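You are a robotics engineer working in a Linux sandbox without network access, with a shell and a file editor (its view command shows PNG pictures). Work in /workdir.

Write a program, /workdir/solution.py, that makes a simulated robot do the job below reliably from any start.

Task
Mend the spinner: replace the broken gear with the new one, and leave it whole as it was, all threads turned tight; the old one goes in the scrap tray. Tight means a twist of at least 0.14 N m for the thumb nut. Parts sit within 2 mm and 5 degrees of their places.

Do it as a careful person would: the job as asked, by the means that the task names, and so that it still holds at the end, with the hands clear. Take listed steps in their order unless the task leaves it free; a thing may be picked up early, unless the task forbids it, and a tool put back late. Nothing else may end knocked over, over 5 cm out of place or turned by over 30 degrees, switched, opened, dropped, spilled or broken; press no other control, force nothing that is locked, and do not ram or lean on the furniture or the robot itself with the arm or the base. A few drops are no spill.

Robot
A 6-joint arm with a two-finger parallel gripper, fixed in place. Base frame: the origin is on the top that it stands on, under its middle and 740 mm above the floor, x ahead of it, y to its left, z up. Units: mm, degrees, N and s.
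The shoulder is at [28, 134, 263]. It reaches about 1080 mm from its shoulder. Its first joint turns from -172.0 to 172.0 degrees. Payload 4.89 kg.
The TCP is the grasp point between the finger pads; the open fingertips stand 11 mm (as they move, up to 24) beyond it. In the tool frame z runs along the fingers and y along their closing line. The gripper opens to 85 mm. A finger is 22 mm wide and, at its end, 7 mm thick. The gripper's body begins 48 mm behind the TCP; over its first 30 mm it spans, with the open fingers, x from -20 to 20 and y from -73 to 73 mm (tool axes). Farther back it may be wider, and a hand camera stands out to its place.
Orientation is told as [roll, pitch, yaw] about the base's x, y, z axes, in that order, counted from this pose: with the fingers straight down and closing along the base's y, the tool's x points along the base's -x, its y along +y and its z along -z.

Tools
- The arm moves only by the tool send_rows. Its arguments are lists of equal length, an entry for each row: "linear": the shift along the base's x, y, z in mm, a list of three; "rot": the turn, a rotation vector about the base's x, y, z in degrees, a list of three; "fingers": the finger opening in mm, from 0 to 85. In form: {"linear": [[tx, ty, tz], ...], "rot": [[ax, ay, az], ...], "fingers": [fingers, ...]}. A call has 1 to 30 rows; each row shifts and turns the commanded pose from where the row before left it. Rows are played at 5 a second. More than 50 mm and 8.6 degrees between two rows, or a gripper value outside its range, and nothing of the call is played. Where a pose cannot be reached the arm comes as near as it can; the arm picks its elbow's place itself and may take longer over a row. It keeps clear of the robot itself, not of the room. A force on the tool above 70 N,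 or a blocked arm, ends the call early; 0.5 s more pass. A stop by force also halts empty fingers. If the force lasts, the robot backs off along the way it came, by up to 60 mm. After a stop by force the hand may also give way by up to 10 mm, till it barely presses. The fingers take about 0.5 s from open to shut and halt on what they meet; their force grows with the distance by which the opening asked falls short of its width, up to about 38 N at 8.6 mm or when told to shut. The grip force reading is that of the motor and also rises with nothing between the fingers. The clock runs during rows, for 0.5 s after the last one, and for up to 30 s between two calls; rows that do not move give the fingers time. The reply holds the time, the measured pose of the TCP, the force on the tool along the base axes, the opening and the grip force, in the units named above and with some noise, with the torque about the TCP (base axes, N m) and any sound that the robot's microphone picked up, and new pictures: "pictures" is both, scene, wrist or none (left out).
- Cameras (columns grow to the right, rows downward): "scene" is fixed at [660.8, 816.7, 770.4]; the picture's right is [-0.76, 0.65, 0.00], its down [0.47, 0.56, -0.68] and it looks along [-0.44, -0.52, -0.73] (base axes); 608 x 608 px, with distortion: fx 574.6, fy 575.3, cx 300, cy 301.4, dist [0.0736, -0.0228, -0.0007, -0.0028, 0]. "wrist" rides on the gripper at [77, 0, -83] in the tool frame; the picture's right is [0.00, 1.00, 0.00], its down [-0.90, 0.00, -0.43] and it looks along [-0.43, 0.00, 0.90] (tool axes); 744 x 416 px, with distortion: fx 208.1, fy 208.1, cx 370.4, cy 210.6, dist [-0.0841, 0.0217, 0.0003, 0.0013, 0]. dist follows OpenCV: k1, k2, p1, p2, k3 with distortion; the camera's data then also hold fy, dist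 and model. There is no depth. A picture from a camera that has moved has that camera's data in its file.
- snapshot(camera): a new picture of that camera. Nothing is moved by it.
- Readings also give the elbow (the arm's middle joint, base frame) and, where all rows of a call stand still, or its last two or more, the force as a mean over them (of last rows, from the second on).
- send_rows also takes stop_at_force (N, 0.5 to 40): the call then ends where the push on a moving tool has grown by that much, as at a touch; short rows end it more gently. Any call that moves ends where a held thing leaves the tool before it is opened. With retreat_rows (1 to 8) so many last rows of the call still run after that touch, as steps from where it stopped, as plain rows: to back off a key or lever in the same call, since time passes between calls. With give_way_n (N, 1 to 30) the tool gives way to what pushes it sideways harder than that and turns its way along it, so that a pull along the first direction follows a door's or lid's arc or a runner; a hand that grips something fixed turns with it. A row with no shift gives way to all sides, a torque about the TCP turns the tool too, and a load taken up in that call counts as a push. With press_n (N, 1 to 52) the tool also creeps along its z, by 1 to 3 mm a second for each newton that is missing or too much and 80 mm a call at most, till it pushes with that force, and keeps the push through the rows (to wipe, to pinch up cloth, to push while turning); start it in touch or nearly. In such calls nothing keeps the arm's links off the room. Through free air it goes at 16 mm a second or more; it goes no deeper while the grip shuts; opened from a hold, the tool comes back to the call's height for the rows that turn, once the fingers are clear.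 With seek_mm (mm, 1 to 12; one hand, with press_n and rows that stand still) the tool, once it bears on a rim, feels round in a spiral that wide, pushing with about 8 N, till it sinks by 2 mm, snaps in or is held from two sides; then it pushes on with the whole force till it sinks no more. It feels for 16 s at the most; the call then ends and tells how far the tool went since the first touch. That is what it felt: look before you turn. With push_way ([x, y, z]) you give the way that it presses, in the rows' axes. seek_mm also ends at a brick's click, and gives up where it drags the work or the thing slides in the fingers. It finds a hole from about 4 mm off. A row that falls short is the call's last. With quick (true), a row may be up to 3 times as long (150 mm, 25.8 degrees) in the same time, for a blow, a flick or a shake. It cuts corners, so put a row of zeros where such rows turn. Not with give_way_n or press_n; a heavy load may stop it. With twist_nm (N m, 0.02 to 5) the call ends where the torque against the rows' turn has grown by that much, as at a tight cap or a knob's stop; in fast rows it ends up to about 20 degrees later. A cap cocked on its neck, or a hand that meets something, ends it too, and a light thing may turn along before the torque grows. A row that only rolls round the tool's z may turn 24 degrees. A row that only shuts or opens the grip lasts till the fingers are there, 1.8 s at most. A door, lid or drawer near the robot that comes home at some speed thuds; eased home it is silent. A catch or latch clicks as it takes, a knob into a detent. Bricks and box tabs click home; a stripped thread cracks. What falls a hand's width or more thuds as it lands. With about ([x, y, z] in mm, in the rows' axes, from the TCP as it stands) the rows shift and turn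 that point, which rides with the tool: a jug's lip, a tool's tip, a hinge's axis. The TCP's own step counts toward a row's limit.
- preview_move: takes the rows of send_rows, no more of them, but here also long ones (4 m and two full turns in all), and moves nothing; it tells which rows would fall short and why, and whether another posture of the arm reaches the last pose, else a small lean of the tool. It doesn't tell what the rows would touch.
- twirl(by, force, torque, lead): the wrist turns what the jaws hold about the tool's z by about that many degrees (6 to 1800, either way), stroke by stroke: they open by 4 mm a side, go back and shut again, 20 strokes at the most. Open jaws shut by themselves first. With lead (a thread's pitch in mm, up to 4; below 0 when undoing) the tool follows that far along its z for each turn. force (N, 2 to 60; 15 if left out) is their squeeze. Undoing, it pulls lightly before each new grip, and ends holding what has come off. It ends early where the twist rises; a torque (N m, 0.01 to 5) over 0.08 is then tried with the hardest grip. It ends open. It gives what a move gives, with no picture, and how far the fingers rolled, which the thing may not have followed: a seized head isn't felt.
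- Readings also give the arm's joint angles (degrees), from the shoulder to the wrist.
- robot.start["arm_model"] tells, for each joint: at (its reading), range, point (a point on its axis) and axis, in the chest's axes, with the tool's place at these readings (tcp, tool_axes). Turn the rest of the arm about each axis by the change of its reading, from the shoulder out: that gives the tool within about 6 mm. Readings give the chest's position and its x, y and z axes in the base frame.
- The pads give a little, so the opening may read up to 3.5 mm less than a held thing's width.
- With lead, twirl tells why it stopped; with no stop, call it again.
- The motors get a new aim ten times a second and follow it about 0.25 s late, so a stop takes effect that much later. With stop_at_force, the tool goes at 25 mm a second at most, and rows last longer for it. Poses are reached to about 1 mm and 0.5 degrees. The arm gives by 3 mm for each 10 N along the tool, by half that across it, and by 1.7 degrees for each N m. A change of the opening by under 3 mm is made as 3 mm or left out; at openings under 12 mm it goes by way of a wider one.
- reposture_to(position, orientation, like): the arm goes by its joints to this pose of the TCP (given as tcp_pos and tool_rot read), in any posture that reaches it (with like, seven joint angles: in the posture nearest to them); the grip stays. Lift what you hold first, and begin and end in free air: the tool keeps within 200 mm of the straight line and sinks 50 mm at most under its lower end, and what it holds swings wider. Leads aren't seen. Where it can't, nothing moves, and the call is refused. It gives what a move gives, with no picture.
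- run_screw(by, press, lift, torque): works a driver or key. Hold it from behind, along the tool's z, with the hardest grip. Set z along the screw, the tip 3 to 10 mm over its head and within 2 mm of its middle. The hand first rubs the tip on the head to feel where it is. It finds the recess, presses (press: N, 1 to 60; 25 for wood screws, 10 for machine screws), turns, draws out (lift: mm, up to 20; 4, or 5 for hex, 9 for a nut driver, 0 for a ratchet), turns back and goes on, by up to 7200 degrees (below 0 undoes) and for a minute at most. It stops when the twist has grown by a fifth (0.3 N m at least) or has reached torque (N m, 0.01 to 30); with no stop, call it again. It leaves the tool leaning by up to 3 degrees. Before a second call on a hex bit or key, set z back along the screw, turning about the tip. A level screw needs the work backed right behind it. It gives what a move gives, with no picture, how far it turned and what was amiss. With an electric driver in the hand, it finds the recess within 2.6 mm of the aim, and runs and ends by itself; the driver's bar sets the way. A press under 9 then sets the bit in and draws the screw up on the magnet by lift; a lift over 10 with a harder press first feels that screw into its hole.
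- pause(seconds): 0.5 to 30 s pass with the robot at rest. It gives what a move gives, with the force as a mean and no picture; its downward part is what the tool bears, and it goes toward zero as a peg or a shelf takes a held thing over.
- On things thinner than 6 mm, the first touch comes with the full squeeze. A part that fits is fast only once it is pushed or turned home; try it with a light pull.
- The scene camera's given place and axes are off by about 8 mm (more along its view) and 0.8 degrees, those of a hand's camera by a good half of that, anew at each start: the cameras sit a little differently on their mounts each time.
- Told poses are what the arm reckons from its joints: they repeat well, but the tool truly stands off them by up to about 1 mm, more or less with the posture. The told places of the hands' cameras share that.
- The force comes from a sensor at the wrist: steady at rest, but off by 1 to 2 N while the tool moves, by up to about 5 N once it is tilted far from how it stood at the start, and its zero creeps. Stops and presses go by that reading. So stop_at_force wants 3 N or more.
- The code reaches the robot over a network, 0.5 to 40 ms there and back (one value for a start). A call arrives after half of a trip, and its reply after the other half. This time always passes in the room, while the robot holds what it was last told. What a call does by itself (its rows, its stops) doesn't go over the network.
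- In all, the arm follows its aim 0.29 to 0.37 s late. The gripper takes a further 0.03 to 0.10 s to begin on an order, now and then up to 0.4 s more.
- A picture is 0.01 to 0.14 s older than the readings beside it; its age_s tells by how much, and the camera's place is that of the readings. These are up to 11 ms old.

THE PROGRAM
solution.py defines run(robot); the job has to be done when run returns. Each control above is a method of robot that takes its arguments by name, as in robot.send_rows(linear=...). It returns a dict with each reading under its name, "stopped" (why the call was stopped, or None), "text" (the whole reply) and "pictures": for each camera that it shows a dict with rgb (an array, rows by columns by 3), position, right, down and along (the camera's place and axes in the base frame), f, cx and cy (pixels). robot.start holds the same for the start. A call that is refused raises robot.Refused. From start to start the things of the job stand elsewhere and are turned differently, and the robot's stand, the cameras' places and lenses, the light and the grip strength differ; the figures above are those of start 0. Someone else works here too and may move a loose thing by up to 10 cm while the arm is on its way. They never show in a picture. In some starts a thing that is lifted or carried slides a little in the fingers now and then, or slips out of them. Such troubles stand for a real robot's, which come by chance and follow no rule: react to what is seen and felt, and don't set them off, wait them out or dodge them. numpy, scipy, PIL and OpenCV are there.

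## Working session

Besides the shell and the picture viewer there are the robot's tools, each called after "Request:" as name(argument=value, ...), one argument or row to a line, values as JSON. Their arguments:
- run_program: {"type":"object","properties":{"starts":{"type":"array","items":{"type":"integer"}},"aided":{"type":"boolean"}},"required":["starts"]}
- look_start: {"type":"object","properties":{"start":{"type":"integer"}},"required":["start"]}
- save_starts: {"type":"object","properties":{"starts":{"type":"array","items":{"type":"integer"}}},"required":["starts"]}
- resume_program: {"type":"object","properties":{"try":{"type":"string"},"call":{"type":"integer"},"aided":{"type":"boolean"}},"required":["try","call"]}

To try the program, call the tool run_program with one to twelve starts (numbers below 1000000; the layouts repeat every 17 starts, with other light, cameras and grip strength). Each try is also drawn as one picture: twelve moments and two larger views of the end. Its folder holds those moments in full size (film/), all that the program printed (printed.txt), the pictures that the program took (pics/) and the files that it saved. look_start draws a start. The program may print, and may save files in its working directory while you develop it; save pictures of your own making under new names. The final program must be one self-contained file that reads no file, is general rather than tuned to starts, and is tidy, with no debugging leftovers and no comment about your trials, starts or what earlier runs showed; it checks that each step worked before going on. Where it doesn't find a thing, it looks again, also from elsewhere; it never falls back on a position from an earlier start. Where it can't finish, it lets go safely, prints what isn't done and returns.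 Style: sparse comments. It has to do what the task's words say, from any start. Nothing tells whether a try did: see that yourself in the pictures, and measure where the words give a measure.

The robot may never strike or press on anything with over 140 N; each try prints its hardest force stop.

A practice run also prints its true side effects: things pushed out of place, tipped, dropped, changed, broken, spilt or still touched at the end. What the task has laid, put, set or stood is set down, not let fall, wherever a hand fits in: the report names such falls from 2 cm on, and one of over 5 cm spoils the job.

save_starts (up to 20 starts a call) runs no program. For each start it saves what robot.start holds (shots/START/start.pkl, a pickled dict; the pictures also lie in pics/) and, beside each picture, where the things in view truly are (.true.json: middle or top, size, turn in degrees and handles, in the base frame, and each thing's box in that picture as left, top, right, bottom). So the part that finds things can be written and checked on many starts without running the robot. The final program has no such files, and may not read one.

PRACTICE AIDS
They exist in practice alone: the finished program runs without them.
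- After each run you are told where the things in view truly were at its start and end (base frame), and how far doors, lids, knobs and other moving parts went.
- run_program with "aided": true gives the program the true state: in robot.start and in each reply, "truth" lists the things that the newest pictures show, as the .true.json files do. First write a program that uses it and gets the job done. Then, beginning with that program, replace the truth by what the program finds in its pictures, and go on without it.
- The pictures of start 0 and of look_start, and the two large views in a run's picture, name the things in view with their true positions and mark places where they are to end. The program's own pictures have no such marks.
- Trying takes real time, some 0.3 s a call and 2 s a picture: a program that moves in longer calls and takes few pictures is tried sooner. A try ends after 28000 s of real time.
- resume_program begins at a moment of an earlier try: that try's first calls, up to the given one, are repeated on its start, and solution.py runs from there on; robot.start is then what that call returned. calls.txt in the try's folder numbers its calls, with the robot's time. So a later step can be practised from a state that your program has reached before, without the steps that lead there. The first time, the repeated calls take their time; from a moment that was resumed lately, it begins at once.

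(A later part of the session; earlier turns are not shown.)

```bash
cd /workdir; cat > tr.sh <<'E'
#!/bin/bash
# tr.sh rundir from to : compact trace between call numbers
awk -v a=$2 -v b=$3 '{ if ($1+0>0) n=$1+0; if (n>=a && n<=b) print }' $1/trace.txt | grep -v preview | sed "s/stopped in row/row/; s/the force on the tool changed by as much as was asked.*/FORCE/; s/send_ro //; s/, /,/g; s/r\[-\?0.[0-9],-\?0.[0-9],-\?0.[0-9]\] f/f/; s/'pictures': 'wrist'/PIC/; s/stop_at_force/saf/; s/-0\.0\([],]\)/0\1/g; s/\([[,]\)0\.0/\10/g; s/  */ /g; s/; the commanded.*//" | cut -c1-${4:-200}
E
chmod +x tr.sh; ./tr.sh runs/011_start4 63 70; echo ...; ./tr.sh runs/011_start4 120 260 | grep -v 'n14 d\[0,0,0\]'
```

```text
63 n3 d[0,0,0] f10.0 -> t144.5 p[-45.7,774.8,150.2] r[-0.1,-0.1,89.7] F[-0.37,-0.05,-0.07] T-0.01 w25.1
64 n7 d[0.6,-56.6,-20.1] f10.0 -> t146.6 p[-44.8,718.2,129.7] r[-0.1,-0.1,89.7] F[-0.58,0,0.11] T0.0 w25.1
65 n8 d[0,0,-73.0] f10.0 -> t148.9 p[-44.7,718.6,57.1] r[-0.1,0,90.2] F[-0.36,-0.01,0.34] T0.0 w25.1
66 n15 d[0,0,-33.1] f10.0 {'saf': 5.0} -> t152.4 p[-44.7,718.5,26.6] r[-0.1,0,90.2] F[-0.7,-1.47,5.1] T0.0 w25.1 STOP row 15: FORCE
 # set down True -0.30
67 n3 d[0,0,0] f40.0 -> t154.0 p[-44.7,718.5,26.6] r[-0.1,0,90.2] F[-0.79,0.18,0.6] T0.0 w40.5
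68 n10 d[0,0,103.4] f40.0 -> t156.7 p[-44.4,718.8,129.8] r[-0.1,0,90.2] F[-0.03,-0.03,0.24] T-0.02 w40.5
69 n7 d[124.5,-70.6,0.1] f40.0 -> t158.8 p[79.8,647.7,129.9] r[-0.1,0,90.2] F[0.1,08,0.34] T-0.01 w40.5
70 n3 d[0,0.1,-26.4] f40.0 -> t160.2 p[79.9,648.1,103.3] r[-0.1,0,90.2] F[-0.69,0.31,0.64] T-0.01 w40.5
...
121 n8 d[0.1,-70.0,0.1] f10.0 {PIC} -> t275.5 p[-45.3,704.6,149.8] r[0,-0.2,89.8] F[-0.82,02,-0.16] T-0.01 w25.1
 # spot [-45.13 648.01] -0.00 76.00
122 n3 d[0,0,0] f10.0 -> t276.8 p[-45.3,704.6,149.7] r[0,-0.2,89.8] F[-1.01,0.21,-0.01] T-0.01 w25.1
123 n7 d[0.2,-56.6,-19.9] f10.0 -> t279.0 p[-44.9,647.6,130.2] r[0,-0.2,89.8] F[-0.01,-0.02,-0.16] T-0.01 w25.1
124 n8 d[0,0.1,-74.2] f10.0 -> t281.3 p[-44.7,648.1,56.0] r[0,-0.1,90.3] F[-0.43,-0.35,-0.17] T0.01 w25.1
125 n15 d[0,0,-33.0] f10.0 {'saf': 5.0} -> t285.0 p[-44.9,648.1,25.3] r[0.1,-0.1,90.3] F[-0.45,-1.56,4.33] T0.01 w25.1
 # set down False -0.60
127 n11 d[0,0,107.1] f10.0 -> t288.0 p[-44.8,647.6,130.4] r[0,-0.1,90.3] F[-0.25,-0.15,-0.56] T-0.01 w25.1
128 n4 d[-0.2,-13.3,19.9] f10.0 {PIC} -> t289.5 p[-45.3,634.1,150.0] r[0,-0.1,90.3] F[-0.8,-0.28,-0.55] T-0.02 w25.1
 # spot [-45.13 578.01] -0.00 75.71
129 n3 d[0,0,0] f10.0 -> t290.9 p[-45.3,634.1,149.9] r[0,-0.1,89.8] F[-0.7,-0.01,-0.86] T-0.02 w25.1
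130 n7 d[0.2,-56.4,-20.0] f10.0 -> t293.0 p[-45.4,578.2,130.2] r[0,-0.1,89.8] F[-0.76,04,-0.36] T-0.01 w25.1
131 n8 d[0.1,-0.1,-74.2] f10.0 -> t295.4 p[-45.3,578.3,55.6] r[0,-0.1,89.8] F[-0.61,0.28,-0.17] T-0.01 w25.1
132 n15 d[0,0,-32.9] f10.0 {'saf': 5.0} -> t298.8 p[-45.2,578.6,25.3] r[0,-0.1,89.8] F[-0.7,-0.4,0.8] T-0.01 w25.1 STOP row 14: FORCE
 # set down True -0.60
133 n3 d[0,0,0] f40.0 -> t300.3 p[-45.2,578.5,25.3] r[0,-0.1,89.8] F[-0.72,-0.37,0.6] T0.01 w40.0
134 n10 d[0,0,104.7] f40.0 -> t303.1 p[-45.3,578.1,130.3] r[0,-0.1,89.8] F[-0.9,05,03] T-0.01 w40.0
136 n10 d[125.1,200.7,-0.1] f40.0 {PIC} -> t305.9 p[79.9,778.9,129.8] r[0,-0.1,89.8] F[-0.77,0.21,0.32] T0.0 w40.0
 # phase colour wheel 0.17 strength 0.42
137 n5 d[0,-76.5,0.1] f40.0 -> t307.6 p[79.7,702.7,130.3] r[0,-0.1,89.8] F[-0.63,-0.29,06] T0.0 w40.0
138 n3 d[0,0,-26.7] f40.0 -> t308.9 p[79.5,702.5,103.4] r[0.1,0,90.3] F[-0.61,0.2,-0.12] T0.01 w40.0
139 n12 d[0,0,-40.0] f40.0 {'saf': 5.0} -> t312.1 p[79.7,702.3,63.0] r[0.1,0,90.3] F[-0.58,-0.06,0.59] T0.01 w40.0
140 n3 d[0,0,0] f10.0 -> t313.6 p[79.8,702.3,63.2] r[0,0,90.3] F[-0.16,0.22,1.04] T0.01 w20.8
 # hold colour wheel [ 0.26 -0.02 -11.2 ]
141 n15 d[0,0,66.6] f10.0 -> t317.3 p[79.7,702.2,129.4] r[0.1,0,90.3] F[-0.47,-0.25,-0.33] T-0.01 w20.8
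143 n13 d[-124.8,-67.8,20.2] f10.0 {PIC} -> t320.7 p[-44.4,634.3,149.5] r[0.1,0,90.3] F[-0.85,01,-0.43] T-0.01 w20.8
 # spot [-45.13 516.01] -62.00 54.00
145 n8 d[-0.2,70.1,0.2] f10.0 {PIC} -> t323.1 p[-45.1,704.9,149.7] r[0.1,0,89.8] F[-0.22,-0.33,09] T0.0 w20.8
 # spot [-45.13 648.01] -0.00 63.56
146 n3 d[0,0,0] f10.0 -> t324.4 p[-45.1,704.9,149.7] r[0.1,0,89.8] F[-0.18,-0.51,0.24] T-0.01 w20.8
147 n7 d[0,-57.0,-19.8] f10.0 -> t326.6 p[-44.8,647.8,129.9] r[0.1,0,89.8] F[-0.64,0.63,-0.45] T0.01 w20.8
148 n6 d[-0.1,0,-50.8] f10.0 -> t328.5 p[-44.7,647.9,79.4] r[0.1,0,89.8] F[-0.75,-0.02,-0.65] T0.01 w20.8
149 n15 d[0,0,-33.1] f10.0 {'saf': 5.0} -> t331.7 p[-44.8,648.3,49.8] r[0,0,89.8] F[-0.8,0.3,1.2] T0.01 w20.8 STOP row 13: FORCE
 # set down True 0.60
150 n3 d[0,0,0] f40.0 -> t333.2 p[-44.8,648.3,49.7] r[0,0,89.8] F[-0.61,0.16,0.67] T0.0 w40.0
151 n9 d[0,0,80.2] f40.0 -> t335.8 p[-44.9,648.1,130.0] r[0,0,89.8] F[-0.59,-0.03,0.17] T0.0 w40.0
153 n7 d[124.7,76.4,0] f40.0 {PIC} -> t337.9 p[79.8,723.6,129.6] r[0,0,90.3] F[-1.1,-0.13,0.22] T0.0 w40.0
 # phase broken gear 0.10 strength 0.55
154 n5 d[0,-76.3,0.1] f40.0 -> t339.7 p[79.9,647.9,129.6] r[0,0,90.3] F[-0.33,03,-0.16] T0.0 w40.0
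155 n4 d[0,0,-31.0] f40.0 -> t341.2 p[79.7,648.2,99.2] r[0,0,90.3] F[-0.83,0.28,0.29] T0.0 w40.0
156 n12 d[0,0,-40.1] f40.0 {'saf': 5.0} -> t344.4 p[80.0,647.6,58.3] r[0,0,90.3] F[-0.33,-0.19,0.13] T0.01 w40.0
157 n3 d[0,0,0] f10.0 -> t345.9 p[80.0,647.6,58.5] r[0,0,90.3] F[-0.29,-0.48,0.57] T0.0 w20.8
 # hold broken gear [ 0.41 0.13 -6.5 ]
158 n16 d[0,0,71.1] f10.0 -> t349.8 p[79.6,647.5,129.9] r[0,0,90.3] F[-0.43,-0.11,-0.43] T-0.01 w20.8
160 n20 d[-34.6,-221.5,70.0] f10.0 {PIC} -> t354.6 p[44.9,426.4,200.0] r[0,0,90.3] F[-0.56,-0.42,-0.98] T0.0 w20.8
 # tray [ 29.73 359.38] [118.98 128.67] 4.09
161 n10 d[-15.3,-67.5,-70.0] f10.0 -> t357.4 p[29.6,359.4,130.2] r[0,0,89.8] F[-0.44,-0.01,0.26] T0.0 w20.8
162 n5 d[0.1,-0.1,-35.6] f10.0 -> t359.1 p[29.2,359.3,94.6] r[0,0,89.8] F[-0.21,0.29,-0.44] T0.0 w20.8
163 n18 d[0,0,-49.0] f10.0 {'saf': 5.0} -> t362.6 p[29.8,359.0,49.2] r[0,0,89.8] F[-1.1,-0.9,1.3] T0.01 w20.8 STOP row 15: FORCE
 # set down True 4.70
164 n3 d[0,0,0] f40.0 -> t364.2 p[29.8,359.0,49.1] r[0,0,89.8] F[-1.03,-0.58,0.68] T0.0 w40.0
165 n9 d[0,0,80.8] f40.0 -> t366.7 p[29.8,358.9,129.6] r[0,0,89.8] F[-0.56,-0.36,-0.16] T0.0 w40.0
167 n14 d[-99.9,345.6,0.1] f40.0 {PIC} -> t370.3 p[-70.3,704.2,130.1] r[-0.2,0.1,90.3] F[-0.52,0.17,0.46] T-0.01 w40.0
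 # search new gear [-44.13 647.01] 0.14
169 n7 d[0.1,-19.9,130.0] f40.0 {PIC} -> t372.5 p[-70.5,684.7,259.5] r[-0.2,0.1,90.3] F[-0.51,-0.52,0.43] T0.0 w40.0
 # search new gear [-194.13 725.01] 0.27
170 n9 d[0,0,80.1] f40.0 -> t375.1 p[-70.4,684.8,339.9] r[-0.2,0.1,90.3] F[-0.62,0,0.64] T0.0 w40.0
171 snapsho {'camera': 'scene'} -> taken
 # search new gear [224.87 431.01] 0.99
173 n16 d[295.2,-197.1,-210.0] f40.0 {PIC} -> t379.2 p[224.9,487.4,129.7] r[0,0.1,90.3] F[-0.23,-0.1,0.4] T0.0 w40.0
 # search new gear [213.87 440.01] 0.99
175 n4 d[-11.0,-47.5,0.1] f40.0 -> t380.8 p[213.7,439.9,129.5] r[0.1,0,89.8] F[-0.3,-0.2,0.25] T0.01 w40.0
176 n4 d[0.1,0,-57.4] f40.0 {PIC} -> t382.3 p[213.8,440.1,72.5] r[0.1,0.1,89.8] F[-0.36,05,-0.07] T-0.01 w40.0
 # hole [214.21 440.08] off [0.34 0.06] size 4.89 fill 1.00 contrast 0.91 face 0.47
 # phase new gear 0.80 strength 0.68
177 n10 d[0,0,-27.5] f40.0 {'saf': 5.0} -> t385.1 p[213.3,440.2,45.1] r[0.1,0.1,89.8] F[-0.48,0.22,1.02] T0.0 w40.0
178 n1 d[0,0,0] f40.0 {PIC} -> t386.0 p[213.3,440.2,45.1] r[0.1,0.1,89.8] F[-0.52,0.22,1.05] T0.0 w40.0
 # hole [214.15 440.17] off [-0.06 0.09] size 4.91 fill 1.00 contrast 0.90 face 0.41
179 n3 d[0,0,0] f10.0 {PIC} -> t387.6 p[213.3,440.2,45.1] r[0,0,89.8] F[-0.54,0.18,1.04] T0.01 w20.8
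 # hole [213.25 439.93] off [-0.96 -0.15] size 4.89 fill 1.00 contrast 0.93 face 0.31
 # hold new gear [-0.27 0.05 -7.1 ]
180 n9 d[0,0,85.1] f10.0 -> t390.1 p[213.4,440.1,129.8] r[0.1,0.1,89.8] F[-0.86,-0.34,-0.81] T-0.02 w20.8
181 n21 d[-133.8,208.2,-0.8] f10.0 {PIC} -> t395.0 p[79.7,648.8,128.7] r[0.2,-0.1,89.3] F[-0.31,0.33,-0.09] T-0.01 w20.8
 # hole [ 79.66 648.82] off [04 0.28] size 4.89 fill 1.00 contrast 0.90 face 0.28
182 n3 d[0.2,-0.4,0] f10.0 -> t396.4 p[79.9,648.4,129.0] r[0.2,-0.2,89.3] F[-0.32,0.11,-0.05] T-0.01 w20.8
183 n16 d[0,0,-35.9] f10.0 {'saf': 6} -> t400.3 p[80.0,648.0,93.1] r[0.2,-0.1,89.3] F[-0.31,-0.57,-0.12] T0.01 w20.8
 # mount 48.00 [ 0.05 -0.27] F [ 0.01 -0.68 -0.07]
184 n3 d[0,-0.1,0] f10.0 -> t401.7 p[80.0,648.0,93.2] r[0.2,-0.1,89.3] F[-0.35,02,-0.31] T0.01 w20.8
185 n13 d[0,0,-36.0] f10.0 {'saf': 8} -> t405.0 p[80.0,647.9,58.4] r[0.2,-0.1,89.3] F[-0.44,-0.64,2.75] T0.01 w20.8
 # mount 13.30 [ 0.05 -0.37] F [-0.12 -0.75 2.8 ]
186 n3 d[0,0,0] f40.0 -> t406.5 p[80.0,647.8,57.6] r[0.2,-0.1,89.3] F[-0.45,-0.4,0.82] T0.01 w40.0
187 n8 d[0,0,72.9] f40.0 -> t408.9 p[79.8,647.8,129.6] r[-0.1,0.1,89.3] F[-0.59,05,-0.15] T0.0 w40.0
189 n7 d[-124.8,57.3,0.1] f40.0 {PIC} -> t411.0 p[-44.6,705.4,130.2] r[-0.1,0.1,89.9] F[-0.96,-0.01,0.48] T0.0 w40.0
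 # search colour wheel [-44.78 648.56] 1.26
191 n4 d[-0.1,-56.7,-0.1] f40.0 -> t412.6 p[-45.0,648.9,129.7] r[-0.1,0.1,89.8] F[-0.66,-0.64,09] T0.01 w40.0
192 n4 d[0.1,-0.1,-57.5] f40.0 {PIC} -> t414.2 p[-44.4,648.4,71.9] r[-0.1,0.2,89.8] F[-0.82,0.3,08] T0.0 w40.0
 # hole [-44.75 647.92] off [ 0.02 -0.65] size 4.91 fill 1.00 contrast 0.97 face 0.26
 # phase colour wheel -0.45 strength 0.42
193 n3 d[-0.3,-0.4,0] f40.0 -> t415.5 p[-44.4,648.5,72.1] r[-0.1,0.1,89.8] F[-1.06,-0.02,0.33] T0.0 w40.0
194 n3 d[-0.3,-0.5,0] f40.0 -> t416.9 p[-45.5,648.1,72.1] r[-0.1,0.1,89.8] F[-0.76,-0.32,0.13] T0.01 w40.0
195 n3 d[0.6,-0.1,0] f40.0 -> t418.2 p[-44.6,647.1,72.3] r[-0.1,0.1,89.8] F[-1.0,-0.31,-0.03] T0.0 w40.0
196 n3 d[-0.1,0.7,0] f40.0 -> t419.6 p[-44.5,648.4,72.1] r[-0.1,0.1,89.8] F[-0.87,-0.29,-0.03] T-0.01 w40.0
197 n9 d[0,0,-22.8] f40.0 {'saf': 5.0} -> t422.1 p[-44.2,648.4,48.9] r[-0.1,0.1,89.8] F[-0.77,0.27,0.14] T0.01 w40.0
198 n1 d[0,0,0] f40.0 {PIC} -> t423.0 p[-44.2,648.4,49.0] r[-0.1,0.1,89.8] F[-0.83,0.33,0.14] T0.01 w40.0
 # hole [-44.63 647.58] off [ 0.13 -0.33] size 4.90 fill 1.00 contrast 0.96 face 0.28
199 n3 d[0,0,0] f10.0 {PIC} -> t424.6 p[-44.2,648.3,48.9] r[0.1,-0.3,89.8] F[-0.9,0.27,0.21] T0.0 w20.8
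 # hole [-44.27 647.59] off [ 0.48 -0.32] size 4.93 fill 1.00 contrast 0.97 face 0.20
 # hold colour wheel [ -0.76 0.05 -10.9 ]
200 n9 d[0,0,80.6] f10.0 -> t427.1 p[-44.3,648.7,129.5] r[0.1,-0.3,89.8] F[-0.84,-0.52,-0.47] T-0.01 w20.8
201 n13 d[124.5,55.0,3.0] f10.0 {PIC} -> t430.5 p[80.1,703.0,133.0] r[0.2,-0.2,90.4] F[-0.52,-0.11,-0.2] T0.0 w20.8
 # hole [ 80.19 702.43] off [0.18 0.16] size 4.93 fill 1.00 contrast 0.97 face 0.23
202 n16 d[0,0,-36.0] f10.0 {'saf': 6} -> t434.4 p[79.9,702.9,97.2] r[0.2,-0.2,90.4] F[-0.14,0.2,03] T0.01 w20.8
 # mount 48.30 [-0.01 -0.39] F [0.38 0.31 0.23]
203 n3 d[0.1,0,0] f10.0 -> t435.8 p[79.9,702.9,97.2] r[0.2,-0.2,90.4] F[-0.11,0.3,-0.13] T0.01 w20.8
204 n13 d[0,0,-36.0] f10.0 {'saf': 8} -> t439.1 p[79.9,702.9,62.5] r[0.2,-0.2,90.4] F[01,-0.65,3.28] T0.0 w20.8
 # mount 13.60 [-0.01 -0.39] F [ 0.53 -0.54 3.48]
205 n3 d[0,0,0] f40.0 -> t440.6 p[79.8,702.9,60.6] r[0.2,-0.2,90.4] F[-0.71,-0.15,0.49] T0.02 w40.0
206 n8 d[0,0,69.1] f40.0 -> t443.0 p[79.8,703.1,130.1] r[0.2,-0.2,90.4] F[-0.42,0.41,0.14] T0.0 w40.0
208 n7 d[-125.2,-68.0,0] f40.0 {PIC} -> t445.1 p[-45.4,635.0,130.1] r[-0.1,0.1,90.3] F[-0.84,-0.1,0.23] T-0.01 w40.0
 # search gear nut [-44.29 579.65] 1.00
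210 n4 d[1.0,-55.5,0] f40.0 -> t446.7 p[-44.3,579.5,129.8] r[-0.1,0.1,90.3] F[-0.5,-0.43,0.16] T0.0 w40.0
211 n5 d[0,0,-81.5] f40.0 {PIC} -> t448.5 p[-44.0,579.6,48.0] r[-0.1,0.1,89.8] F[-0.26,0.39,0.38] T0.01 w40.0
 # hole [-45.18 578.83] off [-0.89 -0.82] size 3.16 fill 1.00 contrast 0.90 face 0.42
212 n3 d[-0.9,-0.6,0] f40.0 -> t449.8 p[-45.0,578.8,48.2] r[-0.1,0.1,89.8] F[-0.06,-0.26,0.56] T0.01 w40.0
213 n8 d[0,0,-21.7] f40.0 {'saf': 5.0} -> t452.2 p[-45.0,578.9,26.4] r[-0.1,0.1,89.8] F[-0.19,0.25,0.42] T0.01 w40.0
214 n1 d[0,0,0] f40.0 {PIC} -> t453.1 p[-45.0,578.9,26.4] r[-0.1,0.1,89.8] F[-0.14,0.28,0.38] T0.02 w40.0
 # hole [-45.31 578.37] off [-0.14 -0.47] size 3.13 fill 1.00 contrast 0.93 face 0.57
215 n3 d[0,0,0] f10.0 {PIC} -> t454.6 p[-45.0,578.9,26.4] r[-0.1,0.1,89.8] F[-0.27,0.17,0.57] T0.02 w25.1
 # hole [-45.1 578.53] off [ 0.07 -0.3 ] size 3.11 fill 1.00 contrast 0.92 face 0.47
 # hold gear nut [ -0.35 0.12 -12.4 ]
216 n10 d[0,0,103.4] f10.0 -> t457.4 p[-45.0,578.6,130.3] r[-0.1,0.1,89.8] F[-0.92,-0.13,-0.36] T-0.01 w25.1
217 n13 d[125.1,69.5,-0.1] f10.0 -> t460.7 p[79.8,648.3,130.1] r[-0.1,0.1,89.8] F[-0.61,-0.08,-0.39] T0.0 w25.1
218 n5 d[0.1,0,-27.6] f10.0 {PIC} -> t462.5 p[79.6,648.3,103.0] r[-0.1,0.1,89.8] F[-1.12,0.1,-0.1] T0.02 w25.1
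 # hole [ 79.47 647.99] off [-0.03 0.06] size 3.13 fill 1.00 contrast 0.87 face 0.51
219 n15 d[0,0,-20.2] f10.0 {'saf': 5.0} -> t465.5 p[79.9,648.0,84.9] r[-0.1,0.1,89.8] F[-0.5,-0.4,0.6] T0.02 w25.1 STOP row 12: FORCE
 # nut at 58.50 [-0.07 -0.38]
220 n9 d[0,0,0] r[0,0,-173.5] f10.0 {'press_n': 4,'twist_nm': 0.1} -> t468.2 p[79.9,648.0,84.5] r[0,0,-83.6] F[-0.9,-0.3,3.7] T0.04 w25.1
221 n3 d[0,0,0] f40.0 -> t469.7 p[79.9,648.0,83.5] r[0,0,-83.6] F[-0.84,04,1.22] T0.01 w40.5
223 n3 d[0,0,-4.9] f40.0 -> t474.6 p[79.8,648.3,78.0] r[0.2,-0.2,-123.6] F[-0.43,-0.02,0.44] T0.02 w40.5
224 n3 d[0,0,0] f10.0 -> t476.1 p[79.9,648.3,78.3] r[0.2,-0.2,-123.6] F[-0.23,-0.29,1.25] T0.01 w25.7
225 n15 d[0,0,0] r[0,0,-320.1] f10.0 {'press_n': 4,'twist_nm': 0.1} -> t481.2 p[79.8,648.3,77.5] r[0.2,-0.2,-83.9] F[-1.4,-0.8,3.3] T0.03 w25.7
226 n3 d[0,0,0] f40.0 -> t482.7 p[79.8,648.3,76.1] r[0.2,-0.2,-83.4] F[-0.9,-0.58,0.56] T0.01 w40.5
228 n3 d[0.1,-0.3,2.1] f40.0 -> t487.6 p[79.8,648.2,77.7] r[-0.2,0,-123.5] F[-1.09,05,0.62] T0.02 w40.5
229 n3 d[0,0,0] f10.0 -> t489.1 p[80.0,648.1,77.9] r[-0.1,0,-123.5] F[-1.18,0,0.97] T0.01 w25.7
230 n15 d[0,0,0] r[0,0,-320.3] f10.0 {'press_n': 4,'twist_nm': 0.1} -> t493.3 p[79.9,648.2,76.9] r[-0.1,0,-84.0] F[-0.8,-0.2,3.3] T0.03 w25.7
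231 n3 d[0,0,0] f40.0 -> t494.8 p[79.9,648.0,76.0] r[-0.1,0,-83.5] F[-0.51,01,0.92] T0.0 w40.5
233 n3 d[0,-0.2,2.7] f40.0 -> t499.7 p[80.2,647.7,78.2] r[0,0.1,-123.5] F[-0.6,0.28,0.38] T0.0 w40.5
234 n3 d[0,0,0] f10.0 -> t501.2 p[79.8,647.9,78.4] r[-0.1,0.1,-123.5] F[-1.94,1.24,0.7] T0.01 w25.1
235 n15 d[0,0,0] r[0,0,-320.2] f10.0 {'press_n': 4,'twist_nm': 0.1} -> t505.8 p[80.0,647.8,77.6] r[-0.1,0.1,-83.9] F[-2.2,-0.9,5.9] T0.03 w25.1
236 n3 d[0,0,0] f40.0 -> t507.8 p[80.0,647.8,77.6] r[-0.1,0.1,-84.0] F[-1.14,0.57,0.69] T0.0 w40.0
238 n3 d[-0.1,0.2,2.0] f40.0 -> t512.7 p[79.9,648.1,77.6] r[0,0.1,-123.3] F[-0.38,-0.11,01] T0.0 w40.0
239 n3 d[0,0,0] f10.0 -> t514.2 p[79.9,648.1,77.7] r[0,0.1,-123.3] F[-0.35,-0.09,0.49] T0.01 w25.7
240 n15 d[0,0,0] r[0,0,-320.4] f10.0 {'press_n': 4,'twist_nm': 0.1} -> t518.8 p[80.0,648.1,76.9] r[0,0.1,-83.9] F[-0.5,-0.3,2.8] T0.02 w25.7
241 n3 d[0,0,0] f40.0 -> t520.4 p[79.9,648.0,76.0] r[0,0.1,-83.9] F[-0.19,0.33,0.43] T0.01 w40.5
243 n3 d[-0.1,-0.1,2.7] f40.0 -> t525.2 p[80.0,648.0,78.7] r[0.2,-0.1,-123.6] F[-0.69,-0.31,0.3] T0.0 w40.5
244 n3 d[0,0,0] f10.0 -> t526.8 p[80.0,648.0,78.9] r[0.2,0,-123.6] F[-0.47,-0.28,0.54] T0.0 w25.9
245 n15 d[0,0,0] r[0,0,-320.0] f10.0 {'press_n': 4,'twist_nm': 0.1} -> t530.9 p[79.8,648.0,77.8] r[0.2,0,-83.6] F[-0.7,-1.1,5.5] T0.03 w25.9
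246 n3 d[0,0,0] f40.0 -> t532.9 p[79.7,648.0,77.7] r[0.2,0,-83.7] F[-0.92,0.49,0.61] T0.01 w40.5
248 n3 d[0.1,0,1.8] f40.0 -> t537.9 p[80.0,647.7,78.3] r[0,-0.3,-123.6] F[-0.38,0,0.29] T0.0 w40.5
249 n3 d[0,0,0] f10.0 -> t539.4 p[79.8,647.7,78.3] r[-0.3,-0.1,-123.5] F[-1.3,0.78,0.5] T0.02 w25.1
250 n28 d[0,0,0] r[0,0,-320.3] f10.0 {'press_n': 4,'twist_nm': 0.1} -> t545.7 p[80.0,647.9,77.4] r[-0.3,-0.3,-84.2] F[-0.6,-0.7,3.4] T0.03 w25.1
251 n3 d[0,0,0] f40.0 -> t547.3 p[80.0,647.8,75.2] r[-0.3,-0.3,-84.2] F[-0.16,0.21,0.99] T0.02 w40.0
253 n3 d[-0.1,0.1,2.2] f40.0 -> t552.1 p[80.0,647.7,77.5] r[0.2,0.3,-123.5] F[-0.35,0.52,0] T0.0 w40.0
254 n3 d[0,0,0] f10.0 -> t553.7 p[79.9,647.8,77.6] r[0.2,0.3,-123.5] F[-1.16,0.85,0.8] T0.0 w25.7
255 n28 d[0,0,0] r[0,0,-320.0] f10.0 {'press_n': 4,'twist_nm': 0.1} -> t555.4 p[79.9,647.9,77.2] r[0.1,0.3,-172.0] F[-0.6,0.3,1.1] T-0.15 w25.1 STOP row 5: the torque grew by the amount asked
256 n3 d[0,0,0] f40.0 -> t557.0 p[79.9,647.8,77.5] r[0.1,0.3,-171.3] F[-0.47,0.22,0.12] T0.0 w40.5
257 n9 d[0,0,0] r[0,0,-202.3] f40.0 -> t559.5 p[79.7,647.8,77.1] r[-0.1,0.3,-13.4] F[0,-0.1,0.7] T0.0 w40.5
258 n3 d[0,0.1,2.4] f40.0 -> t560.9 p[79.5,647.5,80.5] r[0.3,-0.1,-12.9] F[-0.03,-0.23,0.41] T0.0 w40.5
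259 n3 d[0,0,0] f10.0 -> t562.4 p[79.5,647.8,80.7] r[0.3,-0.1,-12.9] F[0.17,0.41,0.81] T-0.02 w25.7
260 n3 d[0,0,0] r[0,0,-1.5] f10.0 -> t563.7 p[79.5,647.8,80.7] r[0.3,0,-14.4] F[-0.47,-0.27,2.98] T0.07 w25.7
```

```bash
cd /workdir; ./tr.sh runs/011_start4 260 275 | sed 's/.*-> //' | cut -c1-100; grep '# tight' runs/011_start*/trace.txt; echo; ./tr.sh runs/011_start0 170 200 | grep -v '^ *File\|^ *[~^]' | head -42; ls runs/011_start0/film runs/011_start0/pics | tail -22 | tr '\n' ' '
```

```text
t563.7 p[79.5,647.8,80.7] r[0.3,0,-14.4] F[-0.47,-0.27,2.98] T0.07 w25.7
t565.0 p[79.4,647.8,80.6] r[0.3,0,-15.7] F[-0.56,02,3.43] T0.1 w25.1
t566.4 p[79.4,647.8,80.6] r[0.2,0,-16.9] F[0.15,-0.08,3.3] T0.17 w25.1
t567.7 p[79.4,647.8,80.6] r[0.3,0,-18.8] F[-0.24,-0.19,2.95] T0.17 w25.1
t569.1 p[79.5,647.9,80.6] r[0.2,0,-20.1] F[-0.5,-0.52,2.84] T0.15 w25.1
t570.4 p[79.5,647.9,80.6] r[0.2,-0.1,-21.7] F[-0.52,-0.26,3.04] T0.21 w25.1
t571.7 p[79.5,647.9,80.6] r[0.2,0,-22.9] F[-0.09,0.34,0.58] T0.2 w25.1
t573.1 p[79.4,647.9,80.6] r[0.2,0,-24.5] F[-0.01,05,0.72] T0.19 w25.1
t574.4 p[79.4,648.0,80.6] r[0.2,-0.1,-26.3] F[-0.05,-0.26,0.48] T0.2 w25.1
t575.7 p[79.4,648.0,80.6] r[0.2,-0.1,-27.4] F[-0.34,-0.45,0.66] T0.25 w25.1
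 # tight 2144.40 0.25
t577.3 p[79.4,648.0,80.5] r[0.2,-0.1,-27.9] F[-0.33,-0.45,0.69] T0.0 w40.5
t579.2 p[79.2,648.1,129.9] r[-0.2,0.2,-27.4] F[-0.16,-0.46,-0.2] T-0.01 w40.5
t585.0 p[-44.6,774.9,130.1] r[-0.2,0.2,90.4] F[05,-0.21,0.2] T0.01 w40.5
 # search wheel nut [-44.95 717.36] 1.00
t586.6 p[-45.2,717.4,130.3] r[-0.1,-0.1,90.4] F[09,-0.39,0.22] T0.0 w40.5
runs/011_start4/trace.txt:   # tight 2144.40 0.25
runs/011_start4/trace.txt:   # tight 2146.50 0.22
runs/011_start9/trace.txt:   # tight 2145.50 0.22
runs/011_start9/trace.txt:   # tight 2148.90 0.22

170 n9 d[0,0,80.2] f40.0 -> t353.1 p[298.8,255.4,130.0] r[0.3,-0.2,91.9] F[-0.49,-0.28,-0.2] T0.0 w40.1
172 n13 d[-25.4,319.6,0] f40.0 {PIC} -> t356.3 p[273.5,574.7,130.2] r[-0.1,-0.1,92.4] F[02,-0.53,0.35] T0.0 w40.1
 # search new gear [276.6 538.17] 0.99
174 n4 d[3.0,-36.6,-0.1] f40.0 -> t357.8 p[276.6,538.3,130.3] r[-0.1,-0.1,91.9] F[-0.39,-0.16,-0.11] T0.0 w40.1
175 n4 d[0,0,-57.7] f40.0 {PIC} -> t359.2 p[276.4,538.2,72.6] r[-0.1,-0.1,91.9] F[0.2,06,0.17] T0.01 w40.1
177 n7 d[0,0,57.5] f40.0 -> t361.3 p[276.0,537.9,129.9] r[-0.1,-0.1,91.9] F[-0.28,-0.32,-0.28] T0.0 w40.1
178 n4 d[-1.8,56.6,0] f40.0 {PIC} -> t362.7 p[274.5,594.6,130.1] r[-0.1,-0.1,91.9] F[-0.2,-0.03,09] T-0.01 w40.1
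 # search new gear [319.6 587.17] 0.99
180 n5 d[43.0,49.0,0] f40.0 {PIC} -> t364.4 p[317.7,643.2,129.8] r[-0.1,-0.1,91.9] F[-0.23,-0.59,0.29] T0.01 w40.1
 # search new gear [320.6 587.17] 0.98
182 n4 d[3.0,-56.4,0.1] f40.0 -> t365.9 p[320.8,587.1,129.8] r[0.2,0.2,92.4] F[03,-0.45,-0.29] T0.01 w40.1
183 n4 d[-0.1,0,-57.5] f40.0 {PIC} -> t367.3 p[320.7,587.4,72.6] r[0,0,91.9] F[08,02,05] T0.01 w40.1
 # hole [320.36 588.18] off [-0.24 1.01] size 4.79 fill 1.00 contrast 0.91 face 0.67
 # phase new gear -4.88 strength 0.67
184 n3 d[-0.3,0.6,0] f40.0 -> t368.5 p[320.7,587.4,72.7] r[0,0,91.9] F[-0.22,-0.26,0.31] T0.01 w40.1
185 n3 d[-0.3,0.6,0] f40.0 -> t369.7 p[319.9,587.9,72.5] r[0,0,91.9] F[0.13,-0.42,09] T0.01 w40.1
186 n3 d[0.4,0.2,0] f40.0 -> t371.0 p[320.4,588.6,72.6] r[0,0,91.9] F[0.37,-0.33,0.36] T0.01 w40.1
187 n10 d[0,0,-27.6] f40.0 {'saf': 5.0} -> t373.6 p[320.0,588.4,44.7] r[0,0,91.9] F[-0.46,-0.17,0.23] T0.01 w40.1
188 n1 d[0,0,0] f40.0 {PIC} -> t374.4 p[320.0,588.4,44.7] r[0,0,91.9] F[-0.47,-0.18,0.3] T0.02 w40.1
 # hole [320.09 587.96] off [-0.27 -0.22] size 4.82 fill 1.00 contrast 0.91 face 0.65
189 n3 d[0,0,0] f10.0 {PIC} -> t375.8 p[320.0,588.4,44.8] r[0,0,91.9] F[-0.59,-0.11,0.57] T0.02 w20.9
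 # hole [319.98 588.13] off [-0.38 -0.05] size 4.81 fill 1.00 contrast 0.92 face 0.59
 # hold new gear [-0.27 0.03 -6.8 ]
190 n9 d[0,0,85.1] f10.0 -> t377.5 p[320.5,589.0,124.4] r[-0.1,-0.1,91.9] F[-0.5,-0.1,-0.6] T-0.01 w9.6 STOP row 7: the held thing left the tool
Traceback (most recent call last):
<run_path>.Trouble: a move was stopped: row 7: the held thing left the tool

179_wrist.json 179_wrist.png 181_wrist.json 181_wrist.png 190_wrist.json 190_wrist.png 200_wrist.json 200_wrist.png 208_wrist.json 208_wrist.png 211_wrist.json 211_wrist.png 215_wrist.json 215_wrist.png 217_wrist.json 217_wrist.png 220_wrist.json 220_wrist.png 225_wrist.json 225_wrist.png 226_wrist.json 226_wrist.png 
```

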